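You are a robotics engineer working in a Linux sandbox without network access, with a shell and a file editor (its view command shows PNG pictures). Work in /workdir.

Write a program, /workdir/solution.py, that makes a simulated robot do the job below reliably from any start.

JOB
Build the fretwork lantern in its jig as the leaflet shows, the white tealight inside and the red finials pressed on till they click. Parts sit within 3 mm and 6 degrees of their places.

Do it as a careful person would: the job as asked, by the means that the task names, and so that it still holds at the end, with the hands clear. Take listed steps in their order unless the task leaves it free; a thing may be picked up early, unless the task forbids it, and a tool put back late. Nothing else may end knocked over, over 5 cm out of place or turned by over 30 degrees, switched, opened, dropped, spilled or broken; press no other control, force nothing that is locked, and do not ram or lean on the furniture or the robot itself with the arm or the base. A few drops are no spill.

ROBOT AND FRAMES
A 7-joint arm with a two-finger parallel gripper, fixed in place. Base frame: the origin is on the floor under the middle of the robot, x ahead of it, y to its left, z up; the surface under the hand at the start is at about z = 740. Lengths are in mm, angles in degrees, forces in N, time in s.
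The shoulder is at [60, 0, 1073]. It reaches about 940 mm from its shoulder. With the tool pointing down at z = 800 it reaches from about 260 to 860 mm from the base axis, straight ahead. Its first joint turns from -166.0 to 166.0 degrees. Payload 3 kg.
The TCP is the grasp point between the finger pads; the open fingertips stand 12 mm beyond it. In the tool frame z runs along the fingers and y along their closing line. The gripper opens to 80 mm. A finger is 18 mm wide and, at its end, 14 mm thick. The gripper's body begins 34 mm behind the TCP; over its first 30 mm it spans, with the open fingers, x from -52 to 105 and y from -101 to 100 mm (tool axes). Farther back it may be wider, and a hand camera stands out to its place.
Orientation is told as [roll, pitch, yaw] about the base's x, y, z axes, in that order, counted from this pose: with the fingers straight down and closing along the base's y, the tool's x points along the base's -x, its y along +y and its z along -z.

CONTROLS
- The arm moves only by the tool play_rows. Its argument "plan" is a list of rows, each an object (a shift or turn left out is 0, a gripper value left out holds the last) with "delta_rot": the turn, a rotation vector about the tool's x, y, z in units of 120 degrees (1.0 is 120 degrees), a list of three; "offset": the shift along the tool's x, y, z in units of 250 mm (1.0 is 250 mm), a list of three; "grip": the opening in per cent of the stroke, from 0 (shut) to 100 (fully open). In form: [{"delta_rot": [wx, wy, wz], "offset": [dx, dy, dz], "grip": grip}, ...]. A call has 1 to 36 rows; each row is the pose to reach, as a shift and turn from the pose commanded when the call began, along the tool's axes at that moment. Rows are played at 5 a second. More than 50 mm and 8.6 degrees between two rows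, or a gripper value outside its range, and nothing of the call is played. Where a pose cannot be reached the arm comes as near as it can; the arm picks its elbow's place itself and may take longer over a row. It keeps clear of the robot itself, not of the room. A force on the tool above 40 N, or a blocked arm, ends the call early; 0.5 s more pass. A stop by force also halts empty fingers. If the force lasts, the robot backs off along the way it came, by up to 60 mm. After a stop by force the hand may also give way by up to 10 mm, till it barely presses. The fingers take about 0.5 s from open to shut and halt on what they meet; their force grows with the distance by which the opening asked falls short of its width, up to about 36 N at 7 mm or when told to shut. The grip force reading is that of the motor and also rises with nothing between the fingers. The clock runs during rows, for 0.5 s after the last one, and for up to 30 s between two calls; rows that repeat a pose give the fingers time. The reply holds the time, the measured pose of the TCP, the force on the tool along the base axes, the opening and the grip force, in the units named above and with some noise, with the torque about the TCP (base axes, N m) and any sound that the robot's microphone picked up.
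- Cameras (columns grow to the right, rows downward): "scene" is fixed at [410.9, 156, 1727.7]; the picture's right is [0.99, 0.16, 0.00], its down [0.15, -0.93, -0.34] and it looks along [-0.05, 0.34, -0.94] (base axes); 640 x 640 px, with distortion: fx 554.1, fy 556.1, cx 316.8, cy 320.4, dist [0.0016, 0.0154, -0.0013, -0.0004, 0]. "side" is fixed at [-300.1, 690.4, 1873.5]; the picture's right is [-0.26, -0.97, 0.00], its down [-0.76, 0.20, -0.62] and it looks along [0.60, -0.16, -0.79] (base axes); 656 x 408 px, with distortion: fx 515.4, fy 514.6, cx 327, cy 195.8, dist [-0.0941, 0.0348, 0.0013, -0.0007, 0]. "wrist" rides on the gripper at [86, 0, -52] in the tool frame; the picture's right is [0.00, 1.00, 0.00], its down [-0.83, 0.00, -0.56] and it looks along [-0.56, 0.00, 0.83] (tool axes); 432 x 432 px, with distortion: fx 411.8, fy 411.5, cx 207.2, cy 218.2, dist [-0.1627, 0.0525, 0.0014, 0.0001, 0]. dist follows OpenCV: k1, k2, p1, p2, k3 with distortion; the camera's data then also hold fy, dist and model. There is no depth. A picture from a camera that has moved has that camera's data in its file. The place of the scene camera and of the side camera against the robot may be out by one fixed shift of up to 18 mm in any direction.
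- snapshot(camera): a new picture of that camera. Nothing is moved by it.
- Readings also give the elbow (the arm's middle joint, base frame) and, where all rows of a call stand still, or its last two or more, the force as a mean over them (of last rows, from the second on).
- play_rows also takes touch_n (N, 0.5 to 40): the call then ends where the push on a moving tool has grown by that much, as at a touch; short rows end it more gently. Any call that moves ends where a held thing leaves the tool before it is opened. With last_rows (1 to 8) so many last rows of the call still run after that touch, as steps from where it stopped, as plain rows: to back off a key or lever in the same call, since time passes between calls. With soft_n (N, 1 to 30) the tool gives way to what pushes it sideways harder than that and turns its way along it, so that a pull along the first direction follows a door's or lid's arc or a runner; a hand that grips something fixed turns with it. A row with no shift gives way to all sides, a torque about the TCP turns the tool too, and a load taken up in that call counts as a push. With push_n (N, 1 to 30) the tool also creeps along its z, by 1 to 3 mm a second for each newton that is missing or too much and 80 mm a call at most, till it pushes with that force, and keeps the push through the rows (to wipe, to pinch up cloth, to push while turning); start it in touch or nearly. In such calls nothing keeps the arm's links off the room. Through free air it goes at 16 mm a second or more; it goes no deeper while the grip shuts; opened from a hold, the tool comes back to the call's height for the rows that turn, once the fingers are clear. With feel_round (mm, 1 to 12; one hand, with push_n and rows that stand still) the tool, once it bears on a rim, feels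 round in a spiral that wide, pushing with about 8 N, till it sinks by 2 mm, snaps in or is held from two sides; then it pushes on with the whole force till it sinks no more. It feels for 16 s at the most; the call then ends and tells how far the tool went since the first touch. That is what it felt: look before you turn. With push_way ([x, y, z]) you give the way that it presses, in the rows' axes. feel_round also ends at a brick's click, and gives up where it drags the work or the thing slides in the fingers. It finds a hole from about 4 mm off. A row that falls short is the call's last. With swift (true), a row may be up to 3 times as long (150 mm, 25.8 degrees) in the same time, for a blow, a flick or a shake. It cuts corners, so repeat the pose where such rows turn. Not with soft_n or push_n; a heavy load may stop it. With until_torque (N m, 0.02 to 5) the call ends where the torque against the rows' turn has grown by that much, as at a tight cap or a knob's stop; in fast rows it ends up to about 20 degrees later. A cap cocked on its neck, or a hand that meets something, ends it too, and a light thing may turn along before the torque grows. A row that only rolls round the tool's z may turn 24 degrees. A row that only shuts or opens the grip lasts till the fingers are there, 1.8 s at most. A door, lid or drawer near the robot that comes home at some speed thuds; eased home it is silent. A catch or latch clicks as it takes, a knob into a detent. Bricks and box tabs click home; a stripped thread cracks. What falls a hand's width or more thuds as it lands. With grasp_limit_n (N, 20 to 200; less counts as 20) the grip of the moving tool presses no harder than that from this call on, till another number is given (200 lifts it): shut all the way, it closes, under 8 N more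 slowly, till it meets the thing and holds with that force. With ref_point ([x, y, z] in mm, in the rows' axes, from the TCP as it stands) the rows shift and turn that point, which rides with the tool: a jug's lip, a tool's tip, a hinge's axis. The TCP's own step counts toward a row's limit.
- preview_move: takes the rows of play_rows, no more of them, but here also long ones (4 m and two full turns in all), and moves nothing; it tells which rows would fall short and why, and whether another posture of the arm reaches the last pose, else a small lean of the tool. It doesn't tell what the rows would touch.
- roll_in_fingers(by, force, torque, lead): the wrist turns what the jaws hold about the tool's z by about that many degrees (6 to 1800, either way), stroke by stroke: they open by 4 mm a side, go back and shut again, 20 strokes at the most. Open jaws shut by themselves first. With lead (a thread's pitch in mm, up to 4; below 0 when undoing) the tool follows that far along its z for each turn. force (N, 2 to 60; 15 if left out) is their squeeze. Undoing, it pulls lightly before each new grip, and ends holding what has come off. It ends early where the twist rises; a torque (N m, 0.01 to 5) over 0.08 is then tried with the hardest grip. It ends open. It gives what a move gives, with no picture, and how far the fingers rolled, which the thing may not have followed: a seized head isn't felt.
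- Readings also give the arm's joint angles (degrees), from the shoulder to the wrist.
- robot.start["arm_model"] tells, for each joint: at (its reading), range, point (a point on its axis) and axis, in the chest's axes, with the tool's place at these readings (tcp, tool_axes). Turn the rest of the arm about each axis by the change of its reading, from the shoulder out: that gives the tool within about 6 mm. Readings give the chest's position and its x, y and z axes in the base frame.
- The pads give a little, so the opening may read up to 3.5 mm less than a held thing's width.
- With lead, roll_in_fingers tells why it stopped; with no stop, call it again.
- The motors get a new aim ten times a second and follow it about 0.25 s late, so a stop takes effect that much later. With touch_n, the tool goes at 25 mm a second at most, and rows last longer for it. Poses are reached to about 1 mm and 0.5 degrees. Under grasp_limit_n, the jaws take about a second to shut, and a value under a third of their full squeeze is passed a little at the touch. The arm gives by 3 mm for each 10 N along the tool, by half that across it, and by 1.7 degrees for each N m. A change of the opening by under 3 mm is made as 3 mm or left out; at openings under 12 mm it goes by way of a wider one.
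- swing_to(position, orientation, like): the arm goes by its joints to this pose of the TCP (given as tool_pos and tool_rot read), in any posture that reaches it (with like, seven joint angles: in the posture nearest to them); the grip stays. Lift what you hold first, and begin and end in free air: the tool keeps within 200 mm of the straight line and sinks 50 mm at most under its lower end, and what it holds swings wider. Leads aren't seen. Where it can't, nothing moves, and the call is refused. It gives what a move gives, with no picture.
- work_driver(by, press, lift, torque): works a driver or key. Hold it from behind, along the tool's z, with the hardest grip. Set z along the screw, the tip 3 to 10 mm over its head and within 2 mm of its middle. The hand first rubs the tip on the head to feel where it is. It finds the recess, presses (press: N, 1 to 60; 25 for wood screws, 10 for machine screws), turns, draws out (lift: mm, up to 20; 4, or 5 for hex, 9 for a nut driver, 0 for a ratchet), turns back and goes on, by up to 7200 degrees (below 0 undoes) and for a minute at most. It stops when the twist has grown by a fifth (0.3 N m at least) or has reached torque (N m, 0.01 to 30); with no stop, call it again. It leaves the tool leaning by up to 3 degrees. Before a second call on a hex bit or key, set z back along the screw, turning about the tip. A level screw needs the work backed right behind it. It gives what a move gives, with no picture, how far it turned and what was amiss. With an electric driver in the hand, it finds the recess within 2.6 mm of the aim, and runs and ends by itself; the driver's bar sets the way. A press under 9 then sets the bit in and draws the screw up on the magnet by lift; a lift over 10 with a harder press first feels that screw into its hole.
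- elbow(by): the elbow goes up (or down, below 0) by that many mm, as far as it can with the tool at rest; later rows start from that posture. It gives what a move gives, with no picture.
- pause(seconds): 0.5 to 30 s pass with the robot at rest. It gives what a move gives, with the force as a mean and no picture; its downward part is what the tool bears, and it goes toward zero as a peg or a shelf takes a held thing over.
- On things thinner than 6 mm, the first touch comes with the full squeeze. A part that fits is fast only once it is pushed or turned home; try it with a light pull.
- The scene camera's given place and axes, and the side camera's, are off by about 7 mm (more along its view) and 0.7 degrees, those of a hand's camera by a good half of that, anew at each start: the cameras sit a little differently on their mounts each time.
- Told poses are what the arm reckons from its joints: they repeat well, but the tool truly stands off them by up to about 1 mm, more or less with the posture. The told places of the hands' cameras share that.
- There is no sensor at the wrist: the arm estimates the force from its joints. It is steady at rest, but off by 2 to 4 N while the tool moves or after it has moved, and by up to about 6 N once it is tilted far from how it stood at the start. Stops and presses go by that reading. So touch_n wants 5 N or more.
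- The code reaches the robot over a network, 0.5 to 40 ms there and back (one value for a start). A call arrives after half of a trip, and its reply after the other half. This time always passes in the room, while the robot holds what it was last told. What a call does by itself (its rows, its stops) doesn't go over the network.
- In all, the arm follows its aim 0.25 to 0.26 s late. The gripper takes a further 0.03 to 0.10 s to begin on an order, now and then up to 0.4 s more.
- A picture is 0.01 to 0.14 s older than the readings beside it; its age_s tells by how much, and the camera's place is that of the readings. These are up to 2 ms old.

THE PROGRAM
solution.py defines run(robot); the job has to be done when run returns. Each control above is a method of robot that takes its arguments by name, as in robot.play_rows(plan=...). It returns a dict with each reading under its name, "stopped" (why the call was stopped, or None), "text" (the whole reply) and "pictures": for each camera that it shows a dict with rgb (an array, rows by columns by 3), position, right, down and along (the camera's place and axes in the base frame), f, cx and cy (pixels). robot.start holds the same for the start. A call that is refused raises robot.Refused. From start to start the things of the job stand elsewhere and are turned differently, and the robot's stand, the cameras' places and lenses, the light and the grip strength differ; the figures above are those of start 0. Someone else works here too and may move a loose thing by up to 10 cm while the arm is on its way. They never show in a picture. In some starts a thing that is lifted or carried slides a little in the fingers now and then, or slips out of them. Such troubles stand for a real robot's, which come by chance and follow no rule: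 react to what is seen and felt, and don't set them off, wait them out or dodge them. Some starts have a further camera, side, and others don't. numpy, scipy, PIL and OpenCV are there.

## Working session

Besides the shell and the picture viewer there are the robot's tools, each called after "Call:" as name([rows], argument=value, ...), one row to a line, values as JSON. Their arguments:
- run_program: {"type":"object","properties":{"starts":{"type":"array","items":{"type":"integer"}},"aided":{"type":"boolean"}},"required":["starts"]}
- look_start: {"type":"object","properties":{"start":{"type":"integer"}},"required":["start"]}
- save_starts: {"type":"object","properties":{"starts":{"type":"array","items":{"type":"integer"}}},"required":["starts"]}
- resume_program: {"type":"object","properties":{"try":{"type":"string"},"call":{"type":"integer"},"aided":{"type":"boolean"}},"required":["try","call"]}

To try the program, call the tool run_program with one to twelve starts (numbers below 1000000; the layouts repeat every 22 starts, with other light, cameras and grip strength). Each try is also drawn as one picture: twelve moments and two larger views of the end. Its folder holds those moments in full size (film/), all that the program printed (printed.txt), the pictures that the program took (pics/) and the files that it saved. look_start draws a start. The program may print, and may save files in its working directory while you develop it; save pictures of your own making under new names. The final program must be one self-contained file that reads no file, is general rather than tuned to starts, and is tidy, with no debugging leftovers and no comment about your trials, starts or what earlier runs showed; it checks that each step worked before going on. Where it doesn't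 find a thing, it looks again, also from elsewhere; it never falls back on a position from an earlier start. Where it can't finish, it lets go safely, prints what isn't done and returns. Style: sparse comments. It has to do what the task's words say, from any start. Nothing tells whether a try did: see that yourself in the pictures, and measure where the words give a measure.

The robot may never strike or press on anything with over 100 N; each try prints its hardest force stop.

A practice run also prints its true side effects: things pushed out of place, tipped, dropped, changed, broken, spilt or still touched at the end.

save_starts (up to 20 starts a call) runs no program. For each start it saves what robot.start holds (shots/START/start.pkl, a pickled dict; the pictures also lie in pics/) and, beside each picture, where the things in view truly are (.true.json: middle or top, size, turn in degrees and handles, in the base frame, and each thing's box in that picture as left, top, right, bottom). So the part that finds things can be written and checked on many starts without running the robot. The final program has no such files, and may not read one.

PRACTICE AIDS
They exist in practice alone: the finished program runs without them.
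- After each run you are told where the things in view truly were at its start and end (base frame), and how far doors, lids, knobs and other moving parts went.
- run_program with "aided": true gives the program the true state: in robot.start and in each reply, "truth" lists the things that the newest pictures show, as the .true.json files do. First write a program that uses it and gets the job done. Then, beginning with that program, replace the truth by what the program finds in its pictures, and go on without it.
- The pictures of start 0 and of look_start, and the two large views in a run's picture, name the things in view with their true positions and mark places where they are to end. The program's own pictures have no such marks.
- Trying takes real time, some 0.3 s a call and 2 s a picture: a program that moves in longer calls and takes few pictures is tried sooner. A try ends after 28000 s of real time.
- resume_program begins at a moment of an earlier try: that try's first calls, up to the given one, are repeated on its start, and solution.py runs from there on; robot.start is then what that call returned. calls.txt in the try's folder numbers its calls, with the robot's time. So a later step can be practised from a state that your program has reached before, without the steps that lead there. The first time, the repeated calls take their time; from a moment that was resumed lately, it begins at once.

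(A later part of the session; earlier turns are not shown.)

```bash
cd /workdir && cat src/70_hand.py && sed -n 1,215p src/80_job.py
```

```text
# ---------------------------------------------------------------- finding the way

class Mover:
    """Takes the hand from place to place, clear of what the bench knows."""

    def __init__(self, robot):
        self.arm, self.bench = Arm(robot), None
        self.held, self.hold = None, None
        scene = View(robot.start["pictures"]["scene"])
        self.bearing = heading(scene.on_level(scene.centre, TABLE)[0])

    def table_top(self):
        return Box([-1500, -1500, -100], [1500, 1500, 0], Pose([0, 0, self.bench.table if self.bench else TABLE]))

    def judge(self, poses, width, obstacles):
        """Postures for the poses, and what each costs: more in a tight spot, infinite where it can't be taken."""
        p, R = as_arrays(poses)
        tips = clearance(fingers(p, R, width), obstacles)
        body = clearance(carried(BODY, p, R), obstacles + [self.table_top()])
        q, cost = np.zeros((len(p), 7)), np.full(len(p), np.inf)
        free = np.flatnonzero((tips > 0.8) & (body > 2.5))
        if len(free):
            q[free], spare = self.arm.chain.inverse([poses[i] for i in free])
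            wrist = clearance(links(self.arm.chain, q[free]), obstacles + [self.table_top()])
            tight = sum(weight * np.clip(want - got, 0, None) for weight, want, got in (
                (0.4, 25, spare), (1.5, 5, tips[free]), (0.7, 14, body[free]), (0.3, 30, wrist)))
            cost[free] = np.where((spare > 4) & (wrist > 5), tight, np.inf)
        return q, cost

    def way_is_clear(self, path, obstacles):
        p, R = self.arm.chain.forward(path)[:2]
        boxes = BODY + ([box.placed(self.hold) for box in self.held.shape.boxes] if self.held else [])
        return all(clearance(moving, obstacles).min() > 20
                   for moving in (carried(boxes, p, R), fingers(p, R, self.arm.width), links(self.arm.chain, path)))

    def travel(self, goal, like=None, detour=True):
        """Straight up, across by the joints at the lowest height that is clear, and straight down."""
        arm = self.arm
        like = arm.chain.inverse([goal])[0][0] if like is None else like
        obstacles = [self.table_top()] + (self.bench.obstacles(self.held) if self.bench else [])
        for level in min(arm.pose.p[2], goal.p[2]) + np.arange(0, 330, 20):
            ends = [pose.at_height(max(level, pose.p[2])) for pose in (arm.pose, goal)]
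            (first, last), spare = arm.chain.inverse(ends, [arm.q, like])
            if spare.min() > -0.5 and self.way_is_clear(np.linspace(first, last, 60), obstacles):
                break
        else:
            if not detour:
                raise Trouble("there is no clear way")
            self.travel(Pose(Rz(self.bearing) @ vec(480, 0, TABLE + 300), tool(self.bearing)), detour=False)
            return self.travel(goal, like, detour=False)
        clear = level <= arm.pose.p[2] or arm.move(ends[0])
        for q in np.linspace(first, last, 2 + int(np.abs(last - first)[:6].max() // 70))[1:]:
            clear = clear and arm.swing(q)
        if not (clear and arm.move(ends[1], goal)):
            raise Mishap("the hand met something on its way")

    def go_to_best(self, poses, costs, width):
        q, cost = self.judge(poses, width, self.bench.obstacles(self.held))
        cost = cost + costs + 0.01 * np.abs(q - self.arm.q).sum(1)
        if np.isfinite(cost.min()):
            self.travel(poses[cost.argmin()], q[cost.argmin()])
        return np.isfinite(cost.min())

    def view_of(self, point, distance, pitches=(34, 20, 0, -20), yaws=range(0, 360, 30)):
        """Looks at the point, if it can be done, at the first of the pitches that comes easily."""
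        camera = (MOUNT @ Pose([0, 0, distance])).inv()
        poses = [Pose(point, tool(self.bench.site.yaw + yaw, pitch) @ MOUNT.R) @ camera for pitch in pitches for yaw in yaws]
        if self.go_to_best(poses, 3.0 * np.repeat(range(len(pitches)), len(yaws)), self.arm.width):
            return self.arm.look()

    def stand_aside(self, side=1):
        bearing = self.bearing + 52 * side
        if not self.bench:
            self.arm.move(self.arm.pose.at_height(max(self.arm.pose.p[2], TABLE + 320)))
        self.travel(Pose(Rz(bearing) @ vec(530, 0, TABLE + 320), tool(bearing)))

    def calibrate(self):
        """Finds the jig, the camera's mount and the joints' zero errors from views of the jig and the fingers."""
        arm, bench, views = self.arm, self.bench, []
        for yaw, pitch, distance, opening in ((0, 20, 340, 60), (0, -10, 240, 50), (-90, 0, 240, 10), (-60, 40, 220, 40),
                                              (30, 35, 220, 20), (90, 0, 240, 30), (120, 40, 220, 60), (180, 10, 250, 14),
                                              (170, 45, 220, 45)):
            arm.grip(opening)
            view = self.view_of(bench.site([0, 0, 15]), distance, [pitch], [yaw - 20, yaw, yaw + 20])
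            if view:
                view.hidden[:] = 0
                share, view.site = locate(view, BASE_IN_JIG, [bench.site], bench.site, 14 if views else 45, (30, 30, 8, 0.5, 0.5, 3))
                if share > 0.4:
                    views.append(view)
                    bench.site = Pose(view.site.p, Rz(view.site.yaw)).at_height(TABLE)
        if len(views) < 5:
            raise Trouble("the hand's camera does not find the jig")
        arm.mount, arm.joint_error, bench.site, bench.base = adjust(views, bench.site)
        arm.read(arm.reply)
        arm.aim = arm.pose


def pad_edges(width):
    """The edges of the dark pads in the tool's frame."""
    return sum(line([9, s * (width / 2 + 9.45), -2], [9, s * (width / 2 + 9.4), 8.5], s * Y, LIGHTER, 1.0)
               + line([9, s * (width / 2 + 3), 9.5], [9, s * (width / 2 + 7.5), 9.5], Z, LIGHTER, 1.0) for s in (1, -1))


def adjust(views, site):
    """The mount, joint errors, jig and base that explain all views best."""
    spread = np.r_[[5] * 3, [0.5] * 3, [0.15] * 6, 20, 20, 3, 3, 1, 1, 1]

    def model(x):
        jig = site.nudged([*x[12:15], 0, 0, x[15]])
        return MOUNT.nudged(x[:6]), np.r_[0, x[6:12]], jig, jig.nudged([*x[16:18], 0, 0, 0, x[18]])

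    def frames(x):
        mount, error, jig, base = model(x)
        hands = [Arm.corrected(view.told, view.joints, error) for view in views]
        return [(hand @ mount, (jig, base, hand)) for hand in hands]

    def misses(x):
        return np.concatenate([((view.project(places[k](at), camera) - found) * n).sum(1)
                               for view, (camera, places), marks in zip(views, frames(x), traced) for k, at, found, n in marks])

    x = np.zeros(len(spread))
    for stage, reach in enumerate((2.5, 6, 3, 1.5)):
        traced = []
        for view, (camera, places) in zip(views, frames(x)):
            if stage:
                view.pose = camera
            traced.append([])
            for k, edges in enumerate((SCREWS, BASE_MARKS, pad_edges(view.width))[:3 if stage else 2]):
                found, n, ok, _ = trace(view, edges.placed(places[k] if stage else view.site), reach if k == 2 else min(reach, 2.5))
                traced[-1].append((k, edges.at[ok], found[ok], n[ok]))
        x = least_squares(lambda x: np.r_[soften(misses(x), 4 if stage == 0 else reach / 4), 1.5 * x / spread], x, method="lm").x
    return model(x)


# ---------------------------------------------------------------- grasps

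class Grasp:
    """A pose of the tool, the opening to come with, the width to expect, and a cost.

    With the tool aside of the part, one finger sweeps the part in. It is let go by the drop above its place.
    """

    def __init__(self, centred, width, play, cost, aside=0, drop=0):
        self.centred, self.pose, self.drop = centred, centred + aside * centred.R[:, 1], drop
        self.width, self.opening, self.cost = width, width + 2 * (play + abs(aside)), cost


def over(point, yaw, pitch, floor, roll=0, reach=0):
    """The tool straight over the point, its fingers, which reach so far to each side, just touching the floor's height."""
    R = tool(yaw, pitch, roll)
    return Pose([point[0], point[1], floor + np.abs(R[2]) @ (9, reach, 12)], R)


def grasps(part):
    pose, middle = part.pose, part.middle
    if part.shape is TEALIGHT:
        return [Grasp(over(middle, yaw, pitch, pose.p[2] + 6.5), 38, 6, 0.3 * abs(pitch), drop=2)
                for yaw in range(0, 360, 10) for pitch in (0, 15, 28, 38, 47, -15, -26)]
    if part.shape is POST:
        return [Grasp(over(pose.p, pose.yaw + yaw, 0, pose.p[2] + POST_HEIGHT - 18), 20, 5, 0) for yaw in (0, 90, 180, 270)]
    if part.shape is PANEL:
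        return [Grasp(over(pose([x, 0, 0]), pose.yaw + yaw, pitch, pose.p[2] + 78), 4, 7, 0.2 * abs(x) + 0.5 * abs(pitch), drop=0.4 * abs(pitch))
                for yaw in (0, 180) for x in (0, 12, -12, 24, -24) for pitch in (0, 8, -8, 16, 24, 32)]
    if part.shape is ROOF:
        return [Grasp(over(middle, pose.yaw + yaw, pitch, pose.p[2] + ROOF_THICK + 2.5), 46.5, 5,
                      0.5 * abs(pitch) + 0.2 * abs(wrap(yaw - 45, 90))) for yaw in range(0, 360, 15) for pitch in (0, 15, -15, 28)]
    if pose.R[2, 2] > 0.9:
        return [Grasp(over(pose.p, yaw, pitch, pose.p[2] + 1.3), 19.5, 4, 0.1 * abs(pitch + 25), drop=2)
                for yaw in range(0, 360, 20) for pitch in (-25, 0, 20)]
    return [Grasp(over(pose([0, 0, 11]), heading(pose.R[:, 2]), pitch, pose.p[2] - 8.5), 19.5, 5, 0.2 * abs(pitch - 40), drop=6)
            for pitch in (40, 45, 32, 25)]


def loose_grasps(part):
    """Any way to take a finial that is good enough to lay it down elsewhere."""
    axis, floor = heading(part.pose.R[:, 2]), part.middle[2] - 8.5
    if part.pose.R[2, 2] > 0.9:
        return grasps(part)
    found = []
    for yaw in range(0, 360, 10):
        skew = abs(wrap(yaw, 180))
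        width, centre = np.interp(skew, (0, 30, 45, 90), (19.5, 24, 25.5, 25)), np.interp(skew, (0, 90), (9, 12.5))
        cost = np.interp(skew, (0, 15, 45, 75, 90), (0, 4, 25, 16, 8))
        for pitch in (0, 12, 24, 34, 44, -12, -22):
            for roll, rise, aside in ((0, 0, 0), (0, 3.5, 0), (7, 0, 0), (-7, 0, 0), (0, 1, 12), (0, 1, -12)):
                pose = over(part.pose([0, 0, centre]), axis + yaw, pitch, floor + rise, roll, width / 2 + 17)
                found.append(Grasp(pose, width, 3, cost + 0.15 * abs(pitch) + abs(roll) + rise + 0.7 * abs(aside), aside))
    return found


def telltales(shape, eye):
    """The edges by which a tealight or a finial shows how it sits in the fingers."""
    if shape is TEALIGHT:
        return circle([0, 0, 17], 19.1, DARKER, 96) + circle([0, 0, 17], 18.5, LIGHTER, 48)
    outline, rim = silhouette(shape.pieces, eye, shape.change, 1.0), circle([0, 0, 0], 9.5, ANY, 48)
    return outline + rim[rim.facing(eye) > 0.2] + circle([0, 0, 0], 4, (1, 0, 0)) if eye[2] < 0 else outline


def slip(view, shape, hold):
    """How far a held part has slid along the fingers, and whether it has tipped between them."""
    slides = np.arange(-15, 50) / 3
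    shifts = (slides[:, None, None] * Z + np.outer((-0.4, 0, 0.4), Y)).reshape(-1, 3) @ view.hand.R.T
    scores = []
    for tilt in (0, -20, -14, 14, 20) if shape is FINIAL else (0,):
        pose = view.hand @ Pose(R=turn(tilt * Y)) @ hold
        edges = telltales(shape, pose.inv()(view.pose.p)).placed(pose)
        scores.append(len(edges) * response(view, edges, shifts, 1.2).reshape(-1, 3).max(1))
    upright = scores[0]
    slid = upright.max() > 1.2 * upright[np.abs(slides) < 1.2].max()
    note("slip", None, slides[upright.argmax()], upright.max(), upright[np.abs(slides) < 1.2].max(), np.max(scores, 1))
    return slides[upright.argmax()] * slid, np.max(scores) > 1.25 * upright.max()


# ---------------------------------------------------------------- taking and placing

HOVER, EMPTY = 35.0, 1.0


class Handler(Mover):
    """Takes parts up, puts them into their places, and makes sure of each."""

    def spot(self, part, view):
        """Takes the part's pose afresh from a close view."""
        spot = Pose(part.middle).at_height(self.bench.table)
        if part.shape is FINIAL:
            guesses = resting(FINIAL, spot)
        else:
            guesses = [part.pose.turned(spot, yaw) for yaw in ((-3, 0, 3) if part.shape is ROOF else [0])]
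        racked = part.shape in (POST, PANEL)
        spread = np.multiply(ON_TABLE, (1, 1, 1, 1, 1, 0 if part.shape is TEALIGHT else 0.1 if racked else 1)) + 0.01
        share, pose = locate(view, part.shape, guesses, Pose(part.middle), 3 if racked else 12, spread)
        note("spot", part, share, pose)
        if share < (0.3 if racked else 0.55):
            raise Mishap(f"the {part.shape.name} is not where it was")
        part.pose, part.slack = pose, 0.5

    def rank(self, options, obstacles):
        """The easiest few of the grasps that can be made, each with its cost and posture."""
        options, ranked = sorted(options, key=lambda grasp: grasp.cost), []
        for i in range(0, len(options), 200):
            batch = options[i:i + 200]
            if len(ranked) == 10 and ranked[-1][0] < batch[0].cost + 5:
                break
            q, cost = self.judge([grasp.pose for grasp in batch], [grasp.opening for grasp in batch], obstacles)
            cost += [grasp.cost for grasp in batch] + 0.01 * np.abs(q - self.arm.q).sum(1)
            ranked = sorted(ranked + [item for item in zip(cost, batch, q) if np.isfinite(item[0])], key=lambda item: item[0])[:10]
        return ranked

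    def choose(self, part, options, goals):
        """The easiest grasp that also serves for one of the goals. Gives it with its posture, the goal, and that posture."""
        obstacles = self.bench.obstacles(part)
        pairs = [(*item, goal) for item in self.rank(options, obstacles) for goal in goals]
        if pairs:
            cost, grasp, q, goal = zip(*pairs)
            q_goal, total = self.judge([place @ part.pose.inv() @ way.centred + way.drop * Z for way, place in zip(grasp, goal)],
                                       [way.width + 10 for way in grasp], obstacles)
            total += cost + 0.015 * np.abs(q_goal - q).sum(1)
            best = total.argmin()
            if np.isfinite(total[best]):
                return grasp[best], q[best], goal[best], q_goal[best]

    def pick(self, part, ways, goals):
        """Takes the part up. Gives the goal that suits the grasp and its posture, or None if there is no way."""
        arm, looked = self.arm, False
        rise = Z * (140 if part.shape is ROOF else 65)
        for _ in range(5):
            plan = self.choose(part, ways(part), goals)
            if not plan:
                return None
            grasp, q, goal, q_goal = plan
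            if looked and np.all(np.less(arm.pose.gap(grasp.pose + rise), (20, 20))):
                break
            self.travel(grasp.pose + rise, q)
            arm.grip(max(grasp.opening, 44) if part.shape is FINIAL else grasp.opening)
            self.spot(part, arm.look())
            looked = True
        else:
            raise Mishap(f"the {part.shape.name} does not stay put")
        arm.move(grasp.pose + rise, grip=grasp.opening, rest=1)
        if not arm.move(grasp.pose, step=5, touch_n=7):
            raise Mishap(f"the fingers met something beside the {part.shape.name}")
        arm.settle(grasp.pose)
        self.hold = grasp.centred.inv() @ part.pose + grasp.pose.inv()(arm.pose.p) * vec(-1, 0, -1)
        width = arm.grip(0, 20 if part.shape is TEALIGHT else 200)
        note("grip", part, width, grasp)
        if not -(7 if part.shape is FINIAL else 3.5) < width - grasp.width < 3:
            raise Mishap(f"the {part.shape.name} is not between the fingers")
        self.held, self.grasp, self.gripped, self.source = part, grasp, width, arm.q
        note("look", part)
        arm.move(grasp.pose + 40 * Z, step=15)
        note("look", part)
        self.feel_hold()
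        return goal, q_goal

    def feel_hold(self):
        if self.arm.width < 0.5 * self.gripped:
            raise Mishap(f"the {self.held.shape.name} slipped in the fingers")

    def check_hold(self):
        """Makes sure that the part is still held, and allows for a slide where a picture can show it."""
        shape = self.held.shape
        self.feel_hold()
        if shape in (TEALIGHT, FINIAL):
            view = self.arm.look()
            view.hidden[:] = 0
            slide, tipped = slip(view, shape, self.hold)
            if tipped:
                raise Mishap(f"the {shape.name} sits askew in the fingers")
            self.hold += slide * Z
            note("hold", self.held, slide, self.hold)

    def lower(self, goal, depth, tip):
        """Feels the held part down into the tool's goal, which it enters by the depth. Gives how far short it stops."""
        arm, entry = self.arm, goal + (depth + 3) * Z
        if arm.move(entry, step=5, touch_n=7):
            arm.settle(entry, tip)
            steps = ((max(depth - 7, 4), 2), (4, 5), (-1.5, 2))
            all(arm.move(goal + height * Z, step=step, touch_n=7) for height, step in (steps if depth > 13 else steps[2:]))
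        note("lowered", self.held, arm.pose.p - goal.p)
        return arm.pose.p[2] - goal.p[2]

    def insert(self, goal, depth, foot):
        """Puts the held part into its place, trying round it if need be. Gives how far short of it the tool stops."""
        arm, depth, early = self.arm, depth - self.grasp.drop, 0
        fingers_way, ahead = arm.pose.R[:, 2], unit(np.cross(arm.pose.R[:, 1], Z))
        for yaw, aside in ((0, 0), (0, 0), (0, 1.8), (180, 1.8), (90, 1.8), (270, 1.8)):
            self.check_hold()
            aim = goal @ self.hold.inv() + self.grasp.drop * Z + aside * Rz(yaw) @ ahead
            aim += early * (fingers_way / fingers_way[2] - Z)
            arm.move(aim.at_height(arm.aim.p[2]))
            short = self.lower(aim, depth, self.hold([0, 0, foot]))
            self.feel_hold()
            if short < min(depth - 3.3, 16):
                return short
            if self.held.shape not in (TEALIGHT, FINIAL):
                # A touch above where the place begins tells how far the part has slid.
                early = max(early, short - depth)
            arm.move(aim + (max(depth, short) + 15) * Z, step=15)
        raise Mishap(f"the {self.held.shape.name} does not go in")

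    def release(self, play=5):
        arm, self.held = self.arm, None
        arm.grip(min(arm.width + 2 * play, 80))
        arm.move(arm.pose + 65 * Z, step=20)

    def set_down(self, place, like, height):
        """Takes the held part over the place, feels it down from that height, and lets go."""
```

```bash
cd /workdir && sed -n 215,420p src/80_job.py; cat dev/debug.py; cat mk; cat w/dry.py w/env.py w/show.py
```

```text
        """Takes the held part over the place, feels it down from that height, and lets go."""
        part, aim = self.held, place @ self.hold.inv()
        self.travel(aim + height * Z, like)
        self.arm.settle(aim + height * Z)
        self.arm.move(aim + 0.3 * Z, step=4, touch_n=7)
        if self.arm.width < EMPTY:
            raise Mishap(f"the {part.shape.name} slipped out of the fingers")
        self.release(3)
        part.pose, part.slack = place, 1.0 if part.shape in (POST, PANEL) else 3.0

    def let_go(self):
        """Frees the hand; what it still holds goes back where it came from."""
        note("let go", self.held)
        if self.held and self.arm.width > EMPTY:
            self.set_down(self.held.pose, self.source, 40)
        else:
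            self.release()

    def press(self, part, forces):
        """Presses the part home with the shut fingertips. Gives how far it then stands proud."""
        arm, seated = self.arm, part.pose(part.shape.top) + 12 * Z
        arm.grip(0)
        if not self.go_to_best([Pose(seated + 18 * Z, tool(self.bench.site.yaw + yaw)) for yaw in range(0, 360, 45)], 0, 0):
            raise Trouble(f"the {part.shape.name} cannot be pressed")
        above = arm.aim
        for force in forces:
            arm.move(above + -36 * Z, step=1, touch_n=force)
            proud, clicked = arm.pose.p[2] - seated[2], arm.reply.get("heard")
            note("press", part, clicked, arm.pose.p - seated)
            arm.move(above)
            if proud < (2.5 if clicked or part.shape is not FINIAL else 1):
                break
        arm.move(above + 47 * Z)
        return proud

    def in_place(self, part):
        """Whether the hand's camera sees the part where it belongs."""
        shape = PEG if part.shape is POST else part.shape
        share, pose = locate(self.arm.look(), shape, [part.pose], Pose(part.pose(shape.middle)), 1, (1, 1, 3, 0.01, 0.01, 0.01))
        note("check", part, share, pose, pose.p - part.pose.p)
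        return share > 0.35 and np.linalg.norm((pose.p - part.pose.p)[:2]) < 3

    def build_in(self, part, goals, depth, foot=0.0):
        """Takes the part to one of the goals, which it enters by the depth. False if there is no way to take it."""
        plan = self.pick(part, grasps, goals)
        if not plan:
            return False
        goal, q = plan
        self.travel(goal @ self.hold.inv() + (depth + HOVER) * Z, q)
        note("look", part)
        short = self.insert(goal, depth, foot)
        note("look", part)
        self.release()
        part.pose = goal
        if part.shape is FINIAL or short > 2.5:
            short = self.press(part, (19, 26, 33) if part.shape is FINIAL else (8, 14))
        part.built = abs(short) <= 2.5 and self.in_place(part)
        if not part.built:
            raise Mishap(f"the {part.shape.name} does not sit in its place")
        return True


# ---------------------------------------------------------------- the job

class Builder(Handler):

    def survey(self, side=1):
        self.stand_aside(side)
        self.bench.survey(self.arm.overview())

    def begin(self):
        for side in (1, -1):
            self.stand_aside(side)
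            view = self.arm.overview()
            self.bench = Bench.seen_in(view)
            if self.bench:
                break
        else:
            raise Mishap("the jig is not to be seen")
        self.bench.stock()
        self.bench.survey(view)
        self.calibrate()
        self.bench.stock()
        self.survey()

    def find(self, shape):
        """The loose parts of that kind. If none is known, it looks again, and then from close by."""
        bench = self.bench
        for side in (1, -1):
            if not bench.waiting(shape):
                self.survey(side)
        for x, y in ((0, 0), (60, 220), (0, 440), (-220, 330), (-220, 110), (-220, -110), (-220, -330), (0, -440), (60, -220), (240, -330)):
            if not bench.waiting(shape):
                view = self.view_of(bench.site([x, y, 0]), 380)
                if view:
                    bench.search(view)
        if not bench.waiting(shape):
            raise Trouble(f"a {shape.name} is nowhere to be seen")
        return bench.waiting(shape)

    def places(self, offset, yaws):
        return [self.bench.base @ Pose(offset, Rz(yaw)) for yaw in yaws]

    def build_one(self, parts, *place):
        """Builds in the first of the parts that can be taken, making room among the finials where none can."""
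        for _ in range(4):
            if any(self.build_in(part, *place) for part in parts):
                return
            near = [finial for finial in self.bench.waiting(FINIAL)
                    if any(np.linalg.norm(finial.middle - part.middle) < 130 for part in parts)]
            if not any(self.lay_aside(finial) for finial in near):
                break
        raise Mishap(f"no {parts[0].shape.name} can be reached")

    def lay_aside(self, part):
        """Moves a finial to a free spot where it can be taken the right way. False if there is no way."""
        bench = self.bench
        obstacles = bench.obstacles(part) + [LANTERN.placed(bench.base)]
        spots = [bench.site @ Pose([x, y, 0]) for x in (-140, -175, -210) for y in range(-240, 241, 40)]
        room = clearance(carried([Box([-14, -14, 0], [14, 14, 20])], *as_arrays(spots)), obstacles)
        laid = [Part(FINIAL, spot @ Pose(R=Rz(yaw)) @ LYING, 0) for spot, gap in zip(spots, room) if gap > 25 for yaw in range(0, 360, 45)]
        if not laid:
            return False
        cost = self.judge([grasps(finial)[0].pose for finial in laid], 45, obstacles)[1]
        cost += 0.02 * np.array([np.linalg.norm(finial.middle - part.middle) for finial in laid])
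        plan = self.pick(part, loose_grasps, [laid[i].pose for i in np.argsort(cost)[:16] if np.isfinite(cost[i])])
        if plan:
            self.set_down(*plan, 25)
        return bool(plan)

    def free_finials(self):
        """Takes away the finials that the finished lantern would shut in."""
        bench = self.bench
        for part in bench.waiting(FINIAL):
            later = bench.fixtures() + bench.others + [LANTERN.placed(bench.base)]
            if not any(cost < 25 for cost, *_ in self.rank(loose_grasps(part), later)):
                note("shut in", part, bench.site.inv()(part.middle))
                self.lay_aside(part)

    def read_grooves(self, post):
        """Turns the post's pose so that its grooves face +x and +y."""
        view = self.view_of(post.pose([0, 0, POST_HEIGHT]), 160, [34])
        post.pose = locate(view, PEG, [post.pose], post.pose + POST_HEIGHT * Z, 4, (5, 5, 0.01, 0.01, 0.01, 0.01))[1]
        spots = [[(Rz(yaw) @ vec(x, y, POST_HEIGHT)) for x in (7, 8.5) for y in ys] for ys in ((-2, 0, 2), (6, 7, 8)) for yaw in (0, 90, 180, 270)]
        rgb = np.log(view.sample(view.project(post.pose(spots))) + 4)
        odd = np.abs((rgb[:4] - np.median(rgb[4:], axis=(0, 1))) @ np.array([[3, -3, 0], [0.3, 0.3, 0]]).T).sum(2).mean(1)
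        note("grooves", post, odd)
        post.pose = post.pose @ Pose(R=Rz(90 * (odd + np.roll(odd, -1)).argmax()))

    def set_tealight(self):
        self.build_one(self.find(TEALIGHT), self.places([0, 0, RECESS], range(0, 360, 30)), BASE_TOP - RECESS)

    def set_posts(self):
        for post in self.bench.waiting(POST):
            self.read_grooves(post)
        for k in (1, 0, 2, 3)[self.bench.count(POST):]:
            i, j = CORNERS[k]
            self.free_finials()
            self.build_one(self.find(POST)[::-1], self.places([i * SPAN, j * SPAN, BASE_TOP], [90 * k]), 17, -17)

    def set_panels(self):
        for yaw in (-90, 0, 180, 90)[self.bench.count(PANEL):]:
            self.build_one(self.find(PANEL)[::-1], self.places(Rz(yaw) @ vec(SPAN, 0, BASE_TOP), [yaw + 90, yaw - 90]), POST_HEIGHT)

    def set_roof(self):
        self.survey()
        self.build_one(self.find(ROOF), self.places([0, 0, BASE_TOP + POST_HEIGHT], (0, 90, 180, 270)), PEG_TOP - POST_HEIGHT)

    def set_finials(self):
        self.survey()
        for i, j in CORNERS[self.bench.count(FINIAL):]:
            self.build_one(self.find(FINIAL), self.places([i * SPAN, j * SPAN, BASE_TOP + POST_HEIGHT + ROOF_THICK], range(0, 360, 15)), 12)

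    def persist(self, step):
        """Does the step; after a mishap it frees the hand, looks afresh and takes it up again."""
        for attempt in range(8):
            try:
                if attempt:
                    self.let_go()
                    if self.bench:
                        self.survey()
                return step()
            except Mishap as mishap:
                note("MISHAP", None, str(mishap))
                note("look", self.held)
                last = mishap
        raise Trouble(last)


def run(robot):
    builder = Builder(robot)
    steps = [("finding the jig", builder.begin), ("the tealight", builder.set_tealight), ("the posts", builder.set_posts),
             ("the panels", builder.set_panels), ("the roof", builder.set_roof), ("the finials", builder.set_finials)]
    try:
        while steps:
            builder.persist(steps[0][1])
            steps.pop(0)
    except (Trouble, robot.Refused) as trouble:
        print(f"Stopped: {trouble}. Not done: {', '.join(name for name, _ in steps)}.")
    for finish in (builder.let_go, builder.stand_aside):
        with contextlib.suppress(Trouble, robot.Refused):
            finish()


# ---- dev only
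import pickle, time, traceback
np.set_printoptions(suppress=True, precision=2, linewidth=220)
LOG = []; B = [None]; T0 = time.time(); OUT = open('notes.txt', 'w')
def say(*a):
    print(*a, file=OUT, flush=True)
def _truth(part, near):
    t = [x for x in (LAST[0] or []) if part.shape.name in x['name']]
    return min(t, key=lambda x: np.linalg.norm(np.array(x['centre']) - near), default=None)
LAST = [None]
def rel(a, b):
    d = a.inv() @ b
    return np.r_[d.p, turn_of(d.R)]
def note(what, part=None, *a):
    b = B[0]; arm = b.arm
    if what == 'look':
        arm.look(); t = _truth(part, arm.pose.p) if part else None
        if t: say(f"{arm.reply['clock']:6.1f} #{len(LOG)-1} look {part.shape.name} w {arm.width}", arm.pose.inv()(t['centre']).round(1), t['tilt'])
        return
    s = f"{arm.reply['clock']:6.1f} #{len(LOG)-1} {what} {part.shape.name if part else ''}"
    if LOG: LOG[-1].setdefault('notes', []).append((what, part.shape.name if part else None, [(x.p, x.R) if isinstance(x, Pose) else x for x in a if not isinstance(x, Grasp)], (part.pose.p, part.pose.R) if part else None))
    if what == 'spot':
        t = _truth(part, a[1](part.shape.middle))
        say(s, f'{a[0]:.2f}', 'moved', a[1].p - part.pose.p, np.round(part.pose.gap(a[1])[1], 1), 'site', b.bench.site.inv()(a[1].p), ('true', np.array(t['centre']) - a[1](part.shape.middle)) if t else '')
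    elif what == 'hold':
        if a[0]: say(s, 'SLID', a[0])
    elif what == 'check':
        say(s, f'{a[0]:.2f}', a[2])
    elif what == 'grip':
        say(s, a[0], 'F', arm.reply['grasp_force'], arm.force, 'err', rel(a[1].pose, arm.pose), 'rot', np.round(arm.reply['tool_rot']), 'q', arm.q.round())
    else:
        say(s, *a, 'z', round(arm.pose.p[2], 1), 'F', arm.force, 'STOP' if arm.stopped else '')
_look, _over, _read = Arm.look, Arm.overview, Arm.read
def look(self):
    rep = self.robot.snapshot(camera='wrist'); LAST[0] = rep.get('truth')
    class R: snapshot = staticmethod(lambda camera: rep)
    robot, self.robot = self.robot, R
    try: v = _look(self)
    finally: self.robot = robot
    b = B[0]
    LOG.append(dict(pic=rep['pictures']['wrist'], truth=rep.get('truth'), cam=(v.pose.p, v.pose.R), hand=(v.hand.p, v.hand.R), told=(v.told.p, v.told.R), joints=v.joints, width=self.width, hidden=v.hidden.copy(),
                    held=b.held.shape.name if b.held else None, hold=(b.hold.p, b.hold.R) if b.held else None, clock=self.reply['clock']))
    return v
def overview(self, camera='scene'):
    rep = self.robot.snapshot(camera=camera); LAST[0] = rep.get('truth')
    LOG.append(dict(pic=rep['pictures'][camera], truth=rep.get('truth'), scene=True, clock=self.reply['clock']))
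    return View(rep['pictures'][camera])
KEYS = {'heard', 'mean force', "joints allow a turn about the tool's z of", 'stopped', 'text', 'clock', 'tool_pos', 'tool_rot', 'contact_force', 'wrist_torque', 'width', 'grasp_force', 'joint angles', 'elbow', 'chest position', 'chest axes', 'pictures', 'arm_model', 'truth'}
def read(self, reply):
    _read(self, reply)
    extra = {k: v for k, v in reply.items() if k not in KEYS and not k.startswith('stopped in')}
    if extra or reply.get('heard') or (self.stopped and 'as much as was asked' not in str(self.stopped)): say(f"{reply['clock']:6.1f}    >>", str(self.stopped)[:90], extra, reply.get('heard'), 'z', round(self.pose.p[2], 1), 'F', self.force, 'w', self.width)
Arm.look, Arm.overview, Arm.read = look, overview, read
_init, _cal = Mover.__init__, Mover.calibrate
def init(self, robot):
    B[0] = self; _init(self, robot)
def calibrate(self):
    _cal(self); say('mount', rel(MOUNT, self.arm.mount), 'je', self.arm.joint_error, 'site', self.bench.site.p, round(self.bench.site.yaw, 2), 'base', rel(self.bench.site, self.bench.base))
Mover.__init__, Mover.calibrate = init, calibrate
_run = run
def run(robot):
    try: _run(robot)
    except Exception: say(traceback.format_exc()); print(traceback.format_exc()[-600:])
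    b = B[0]
    print('clock', b.arm.reply['clock'], 'real', round(time.time() - T0))
    pickle.dump(dict(log=LOG, site=(b.bench.site.p, b.bench.site.R) if b.bench else None, base=(b.bench.base.p, b.bench.base.R) if b.bench else None), open('log.pkl', 'wb'))
#!/bin/bash
cd /workdir
if [ "$1" = final ]; then cat src/*.py | grep -v '^ *note(' > solution.py; else cat src/*.py dev/debug.py "$@" > solution.py; fi
python3 -m pyflakes solution.py 2>/dev/null | head; python3 -c "import ast;ast.parse(open('solution.py').read())"; wc -l solution.py
from env import *
from sites import site_of
from lay import truth
import time
EV=[]
def note(*a): pass
class Rb: pass
class FakeArm(Arm):
    def __init__(s,st):
        s.chain=Chain(st); s.q=np.array(st['joint angles']); p,R=s.chain.forward(s.q)[:2]; s.pose=s.aim=Pose(p[0],R[0]); s.width=80; s.stopped=None; s.reply={'heard':'snap'}; s.expect=None
    def move(s,*path,grip=None,**o):
        for g in path:
            q,sp=s.chain.inverse([g],s.q)
            if sp[0]<-.5: EV.append('UNREACH')
            s.q=q[0]; s.pose=s.aim=g
        if grip is not None: s.width=grip
        return True
    def settle(s,*a): pass
    def swing(s,like): s.q=like; p,R=s.chain.forward(like)[:2]; s.pose=s.aim=Pose(p[0],R[0]); return True
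    def grip(s,o,limit=0): s.width=max(o,s.expect) if o==0 and s.expect else o; return s.width
    def look(s): return None
class Dry(Builder):
    def survey(s): s.stand_aside()
    def spot(s,part,view): part.slack=0.5
    def check_hold(s): pass
    def read_grooves(s,p): p.pose=p.pose@Pose(R=Rz(90*np.random.randint(4)))
    def choose(s,part,*a):
        r=Builder.choose(s,part,*a)
        if r: s.arm.expect=r[0].width; s.last=r[0]
        return r
    def lay_aside(s,part):
        xy=s.bench.site.inv()(part.middle); r=Builder.lay_aside(s,part)
        n=sum(p.built for p in s.bench.parts)
        EV.append(f"[{n}:({xy[0]:.0f},{xy[1]:.0f})"+(f" c{s.last.cost:.0f}]" if r else " NO]")); return r
    def press(s,part): s.arm.expect=None; Builder.press(s,part)
    def build_in(s,part,*a):
        r=Builder.build_in(s,part,*a)
        if not r and part.shape is not FINIAL: EV.append('NOWAY '+part.shape.name)
        return r
def make(s,jitter=None):
    st=pickle.load(open(f'shots/{s}/start.pkl','rb')); v=View(st['pictures']['scene']); T=site_of(s)
    b=Bench(v); b.site=b.base=T; b.stock(); b.survey(v)
    b.parts=b.parts[:8]
    for x in truth(s):
        c=x['centre']
        if x['name']=='white tealight': b.parts.append(Part(TEALIGHT,Pose([c[0],c[1],740]),3))
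        if x['name']=='lantern roof': b.parts.append(Part(ROOF,Pose([c[0],c[1],740],Rz(x['yaw'])),3))
    b0=Bench(View(st['pictures']['scene'])); b0.site=b0.base=T; b0.stock(); b0.survey(View(st['pictures']['scene'])); b.parts+=b0.waiting(FINIAL)
    if s==20: b.others=[o for o in b.others if np.linalg.norm(o.pose.p-b.waiting(ROOF)[0].middle)>100]
    r=Rb(); r.start=st; m=Dry(r); m.arm=FakeArm(st); m.bench=b; return m
if __name__=='__main__':
  for s in eval(sys.argv[1]):
    m=make(s); EV.clear(); t0=time.time()
    try:
        for f in (m.set_tealight,m.set_posts,m.set_panels,m.set_roof,m.set_finials): f()
    except Trouble as e: EV.append('TROUBLE '+str(e))
    print(s,sum(p.built for p in m.bench.parts),' '.join(EV),round(time.time()-t0),flush=True)
import glob,pickle,sys,os
import numpy as np
np.set_printoptions(suppress=True,precision=2,linewidth=180)
for _f in sorted(glob.glob('/workdir/src/*.py')): exec(compile(open(_f).read(),_f,'exec'))
from mont import mont
def ortho(v,o,ex,ey,w,h,res,grid=0):
    A,B=np.meshgrid(np.arange(-w,w+1e-6,res),np.arange(-h,h+1e-6,res))
    uv=v.project(np.array(o,float)+A[...,None]*ex+B[...,None]*ey).astype(np.float32)
    im=cv2.remap(v.rgb,uv[...,0],uv[...,1],cv2.INTER_CUBIC)
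    if grid:
        g=(np.abs((A+grid/2)%grid-grid/2)<res/2+1e-6)&(np.abs((B+grid/2)%grid-grid/2)<res*2.5)|(np.abs((B+grid/2)%grid-grid/2)<res/2+1e-6)&(np.abs((A+grid/2)%grid-grid/2)<res*2.5)
        im[g]=(0,255,255)
    return im
def note(*a): pass
from env import *
SH={s.name:s for s in (TEALIGHT,POST,PANEL,ROOF,FINIAL)}
def load(run):
    D=pickle.load(open(sorted(glob.glob(f'/workdir/runs/{run}*/log.pkl'))[0],'rb')); V=[]
    for l in D['log']:
        v=View(l['pic']); v.l=l
        if 'cam' in l: v.pose=Pose(*l['cam']); v.hand=Pose(*l['hand']); v.hidden=l['hidden']; v.width=l['width']
        V.append(v)
    return D,V
def dots(im,v,pts,col,k):
    for u in v.project(pts): cv2.circle(im,tuple(np.rint((u+.5)*k-.5).astype(int).tolist()),1,col,-1)
def draw(v,size):
    k=size/v.rgb.shape[0]; im=cv2.resize(v.rgb,(size,size),interpolation=cv2.INTER_CUBIC)
    for what,name,a,pp in v.l.get('notes',[]):
        if what in('spot','hold','check') and len(a)>1:
            P=Pose(*a[1]); P=v.hand@P if what=='hold' else P
            dots(im,v,P(SH[name].edges(v,P).at[::2]),(0,255,255),k)
    return im
if __name__=='__main__':
    D,V=load(sys.argv[1]); idx=list(eval(sys.argv[2])); size=int(sys.argv[4])
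    mont([draw(V[i],size) for i in idx],int(sys.argv[3]),'/workdir/w/a.png',None,idx)
```

```bash
cd /workdir && tail -25 runs/015_start19/notes.txt | cut -c1-260; echo; grep -n -i "grip finial\|MISHAP\|slip " runs/015_start13/notes.txt | cut -c1-220 | head -50; nproc
```

```text
 214.9 #37 look post w 19.6 [ 0.4 -0.1 42.2] 1
 223.2 #37 lowered post [0.69 0.07 0.05] z 856.6 F [-1.3 -1.   4.8] 
 223.2 #38 look post w 19.6 [ 0.2  0.  41.6] 1
 225.7 #39 check post 1.00 [ 0.42 -0.45 -0.22]
 229.8 #40 spot post 0.71 moved [-0.06  0.1  -0.  ] 0.2 site [-27.88 170.12  22.  ] ('true', array([-0.86,  0.43,  2.77]))
 235.8 #40 grip post 19.9 F 34.6 [-0.6 -1.   1.1] err [ 0.13  0.12  0.37 -0.04 -0.02 -0.16] rot [ 0. -0. 45.] q [65. 40.  2. 93. -2. 47. 22.]
 235.8 #41 look post w 19.9 [-0.5  1.5 40.9] 0
 237.0 #42 look post w 19.9 [-0.4  0.9 41.2] 0
 243.1 #43 look post w 19.9 [-0.1 -1.1 40.9] 0
 249.3 #43 lowered post [0.39 0.16 0.18] z 855.9 F [1.  0.  2.6] 
 249.3 #44 look post w 19.9 [-0.7 -1.2 41.9] 0
 251.8 #45 check post 0.82 [ 0.1  -0.42  0.11]
 257.5 #46 spot post 0.89 moved [ 0.01 -0.19 -0.  ] 0.0 site [-83.87 169.72  22.  ] ('true', array([-0.48,  1.23,  2.77]))
 263.5 #46 grip post 19.6 F 35.1 [-0.7  0.2  0.6] err [-0.26 -0.22 -0.65 -0.15 -0.08 -0.02] rot [   0.    0. -135.] q [  66.   32.    2.  107.   -2.   41. -156.]
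 263.5 #47 look post w 19.6 [ 0.8 -1.1 41.9] 0
 264.7 #48 look post w 19.6 [-0.1 -1.1 42.9] 0
 266.9 #49 look post w 19.6 [ 0.3 -1.4 42.2] 0
 275.9 #49 lowered post [0.3  0.31 0.  ] z 856.8 F [ 0.2 -2.   2.8] 
 275.9 #50 look post w 19.6 [ 0.9 -0.9 41.8] 0
 278.3 #51 check post 0.62 [ 0.3  -0.35 -0.43]
 287.6 #52 spot panel 1.00 moved [-0.24  0.43  0.  ] 0.1 site [ 84.14 290.47   4.  ] ('true', array([-0.27,  0.11,  0.02]))
 293.0 #52 grip panel 3.5 F 34.9 [-0.4 -0.7  0.9] err [-0.17 -0.03 -0.58  0.   -0.18 -0.06] rot [  0.  24. -45.] q [ 65.  74.   0.  36.  25.  63. 100.]
 293.0 #53 look panel w 3.5 [ 5.1 -0.1 49.6] 0
 294.2 #54 look panel w 3.5 [ 5.   0.4 50.3] 0
 301.1 #54 let go panel z 1038.8 F [-1.  -1.4  0.4] 

8:  84.8 #15 slip  0.0 59.78139784186129 59.78139784186129 [59.78] z 815.4 F [-1.3  0.2  0.2] 
26: 152.2 #28 grip finial 26.4 F 26.7 [-1.6  3.1 -0.7] err [-0.05  0.28 -0.37 -0.05  0.06 -0.03] rot [  -7.   44. -150.] q [-20.  78.   8.  47.  48.  41.  94.]
94: 421.8 #81 grip finial 18.4 F 27.1 [-1.9  1.5  0.3] err [-0.21  0.07 -0.63 -0.13  0.05  0.08] rot [   0.   40. -134.] q [-19.  23.   0. 147. 103.  37.  15.]
99: 433.1 #85 slip  0.6666666666666666 29.41025103485192 29.41025103485192 [29.41 20.79 18.17 37.66 37.56] z 929.7 F [-4.3  1.7 -0.4] 
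100: 433.1 #85 MISHAP  the finial sits askew in the fingers z 929.7 F [-4.3  1.7 -0.4] 
105: 472.1 #89 grip finial 18.4 F 27.1 [-1.9  2.3  0.8] err [ 0.41 -0.33 -0.24 -0.06  0.25  0.  ] rot [   0.   40. -134.] q [-19.  23.   0. 147. 103.  37.  15.]
110: 483.4 #93 slip  0.0 26.453040378896784 26.453040378896784 [26.45 18.71 17.72 37.35 40.23] z 929.6 F [-3.4  2.6 -1.1] 
111: 483.4 #93 MISHAP  the finial sits askew in the fingers z 929.6 F [-3.4  2.6 -1.1] 
116: 524.0 #97 grip finial 18.4 F 27.2 [-2.2  2.3  1.1] err [ 0.04  0.43 -0.68 -0.02  0.05 -0.16] rot [   0.   40. -134.] q [-18.  23.  -0. 147. 104.  37.  15.]
121: 535.3 #101 slip  0.6666666666666666 27.216583862967397 27.216583862967397 [27.22 20.68 17.65 39.94 37.05] z 929.4 F [-3.3  2.5 -0.5] 
122: 535.3 #101 MISHAP  the finial sits askew in the fingers z 929.4 F [-3.3  2.5 -0.5] 
127: 576.6 #105 grip finial 18.4 F 26.9 [-1.8  0.9  0.7] err [ 0.29  0.17 -0.72  0.13 -0.05 -0.34] rot [   0.   40. -134.] q [-17.  23.  -1. 147. 104.  37.  15.]
132: 588.0 #109 slip  1.3333333333333333 31.68472485336828 27.1002285426559 [31.68 22.08 19.96 40.66 40.98] z 929.8 F [-3.4  1.   0.1] 
133: 588.0 #109 MISHAP  the finial sits askew in the fingers z 929.8 F [-3.4  1.   0.1] 
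138: 627.2 #113 grip finial 18.4 F 26.9 [-2.8  1.9  0.9] err [ 0.6   0.26 -0.21 -0.24 -0.25  0.1 ] rot [   0.   40. -135.] q [-18.  22.   0. 147. 105.  36.  15.]
143: 638.6 #117 slip  0.3333333333333333 27.33947662170942 27.33947662170942 [27.34 20.78 17.66 38.12 36.22] z 929.6 F [-4.   2.1  0.5] 
144: 638.6 #117 MISHAP  the finial sits askew in the fingers z 929.6 F [-4.   2.1  0.5] 
149: 678.0 #121 grip finial 18.4 F 26.6 [-2.3  2.1  1.7] err [-0.45 -0.22  0.13 -0.15 -0.15 -0.12] rot [   0.   40. -134.] q [-11.  23.  -6. 147. 106.  38.  16.]
154: 689.1 #125 slip  0.0 50.15201959274924 50.15201959274924 [50.15 18.13 17.99 26.68 21.04] z 929.2 F [-3.4  2.  -0.5] 
161: 725.0 #128 grip finial 0.0 F 21.3 [-2.2 -0.4  2.6] err [-0.33 -0.24 -0.17 -0.02 -0.1  -0.21] rot [ 0. 25.  7.] q [-15.  71.  -2.  49.  -8.  83. -21.]
162: 725.0 #128 MISHAP  the finial is not between the fingers z 756.0 F [-2.2 -0.4  2.6] 
165: 752.6 #132 grip finial 19.2 F 26.8 [-2.1  1.4  1.7] err [ 0.29  0.02  0.47 -0.26  0.32 -0.12] rot [   0.   25. -178.] q [ -36.   60.   20.   87.  -21.   13. -191.]
169: 760.9 #136 slip  0.0 49.92027647885473 49.92027647885473 [49.92 34.71 26.74 45.3  36.84] z 929.4 F [-3.4  0.7  0.4] 
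176: 793.6 #139 grip finial 24.8 F 27.1 [-1.7  2.   1.8] err [-0.38 -0.17  0.37  0.   -0.15 -0.15] rot [ -0. -22.  59.] q [ -25.   32.   19.  133.   52.   13. -118.]
180: 819.1 #142 grip finial 18.4 F 26.7 [-1.4  0.5  0.3] err [-0.08 -0.27  0.31  0.25  0.18  0.06] rot [ -0.  45. 134.] q [  -7.   25.    2.  145. -131.   38.  -11.]
184: 827.8 #146 slip  0.6666666666666666 62.209860886623254 62.209860886623254 [62.21 22.33 23.49 23.64 18.41] z 929.6 F [-2.3  0.3  2.6] 
191: 860.0 #149 grip finial 18.8 F 27.6 [-1.8  0.   1.4] err [0.25 0.29 0.38 0.22 0.04 0.21] rot [ -0. -12. 152.] q [ -13.   58.    2.   73.    2.   60. -165.]
195: 880.1 #152 grip finial 18.4 F 26.2 [-2.1 -0.7  2.9] err [0.45 0.05 0.13 0.1  0.26 0.32] rot [-0. 40. 90.] q [-10.  31.  -6. 130. -82.  35. -30.]
199: 889.7 #156 slip  0.3333333333333333 49.19363229004749 49.19363229004749 [49.19 14.11 16.12 27.62 21.4 ] z 929.9 F [-2.8  3.   1.6] 
2
```

```bash
cd /workdir && cat runs/015_start19/printed.txt | head; tail -5 runs/015_start19/calls.txt | cut -c1-300; cat w/sites.py w/lay.py | head -60; ls shots | head -50 | tr '\n' ' '
```

```text
Stopped: there is no clear way. Not done: the panels, the roof, the finials.
clock 318.4 real 253
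254 312.5 s play_rows
255 313.8 s play_rows
256 315.7 s swing_to
257 317.5 s swing_to
258 318.4 s play_rows
from env import *
from lay import truth
import time
def site_of(s):
    t=truth(s); posts=[x for x in t if x['name']=='grooved post']; pan=[x for x in t if x['name']=='fretwork panel']
    a=pan[0]['yaw']+90; c=np.mean([x['centre'] for x in posts],0)+Rz(a)@[0,-170,0]; return Pose([c[0],c[1],740],Rz(a))
if __name__=='__main__':
  ims=[]
  for s in range(22):
    st=pickle.load(open(f'shots/{s}/start.pkl','rb')); v=View(st['pictures']['scene']); T=site_of(s)
    t0=time.time(); near=v.on_level([v.centre],740)[0]; P,sc=find_site(v,near,300,np.arange(0,360,4))
    lf=[x for x in truth(s) if x['name']=='leaflet']
    print(s,T.inv()(near).round(),(P.p-T.p).round(),round(wrap(P.yaw-T.yaw)),round(float(sc),2),round(time.time()-t0,1),[(T.inv()(x['centre']).round(),round(wrap(x['yaw']-T.yaw))) for x in lf],'cam',v.pose.p.round(), 'hand',np.round(st['tool_pos']))
    c=colours(v); im=v.rgb//2; im[c['wood']]=(160,120,0); im[c['red']]=(255,0,0); im[c['white']]=(255,255,255); ims.append(im)
  mont(ims[:12],4,'w/a.png',480)
import json,pickle,numpy as np,glob
def truth(s):
    out={}
    for f in glob.glob(f'shots/{s}/pics/*.true.json'):
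        for x in json.load(open(f))['things']:
            out[(x['name'],tuple(x['centre']))]=x
    return list(out.values())
if __name__=='__main__':
  names=set()
  for s in range(22):
    t=truth(s)
    posts=[x for x in t if x['name']=='grooved post']
    pan=[x for x in t if x['name']=='fretwork panel']
    a=np.radians(pan[0]['yaw']+90); R=np.array([[np.cos(a),-np.sin(a)],[np.sin(a),np.cos(a)]])
    c=np.mean([x['centre'][:2] for x in posts],0)+R@[0,-170]
    print('--',s,'base',c.round(),'r',np.hypot(*c).round(),'yaw',np.degrees(a),len(posts),len(pan),[ (round(float((R.T@(x['centre'][:2]-c))[0])),x['yaw']-np.degrees(a).round().item()) for x in posts])
    for x in t:
        names.add(x['name'])
        if x['name'] in('red finial','white tealight','lantern roof','leaflet','lantern base'):
            print('    ',x['name'][-7:],(R.T@(x['centre'][:2]-c)).round(),'yaw',round((x['yaw']-np.degrees(a)+180)%360-180),'tilt',x['tilt'],'r',np.hypot(*x['centre'][:2]).round(),end=';')
    print()
  print(names)
0 1 10 11 12 13 14 15 16 17 18 19 2 20 21 3 4 5 6 7 8 9 
```

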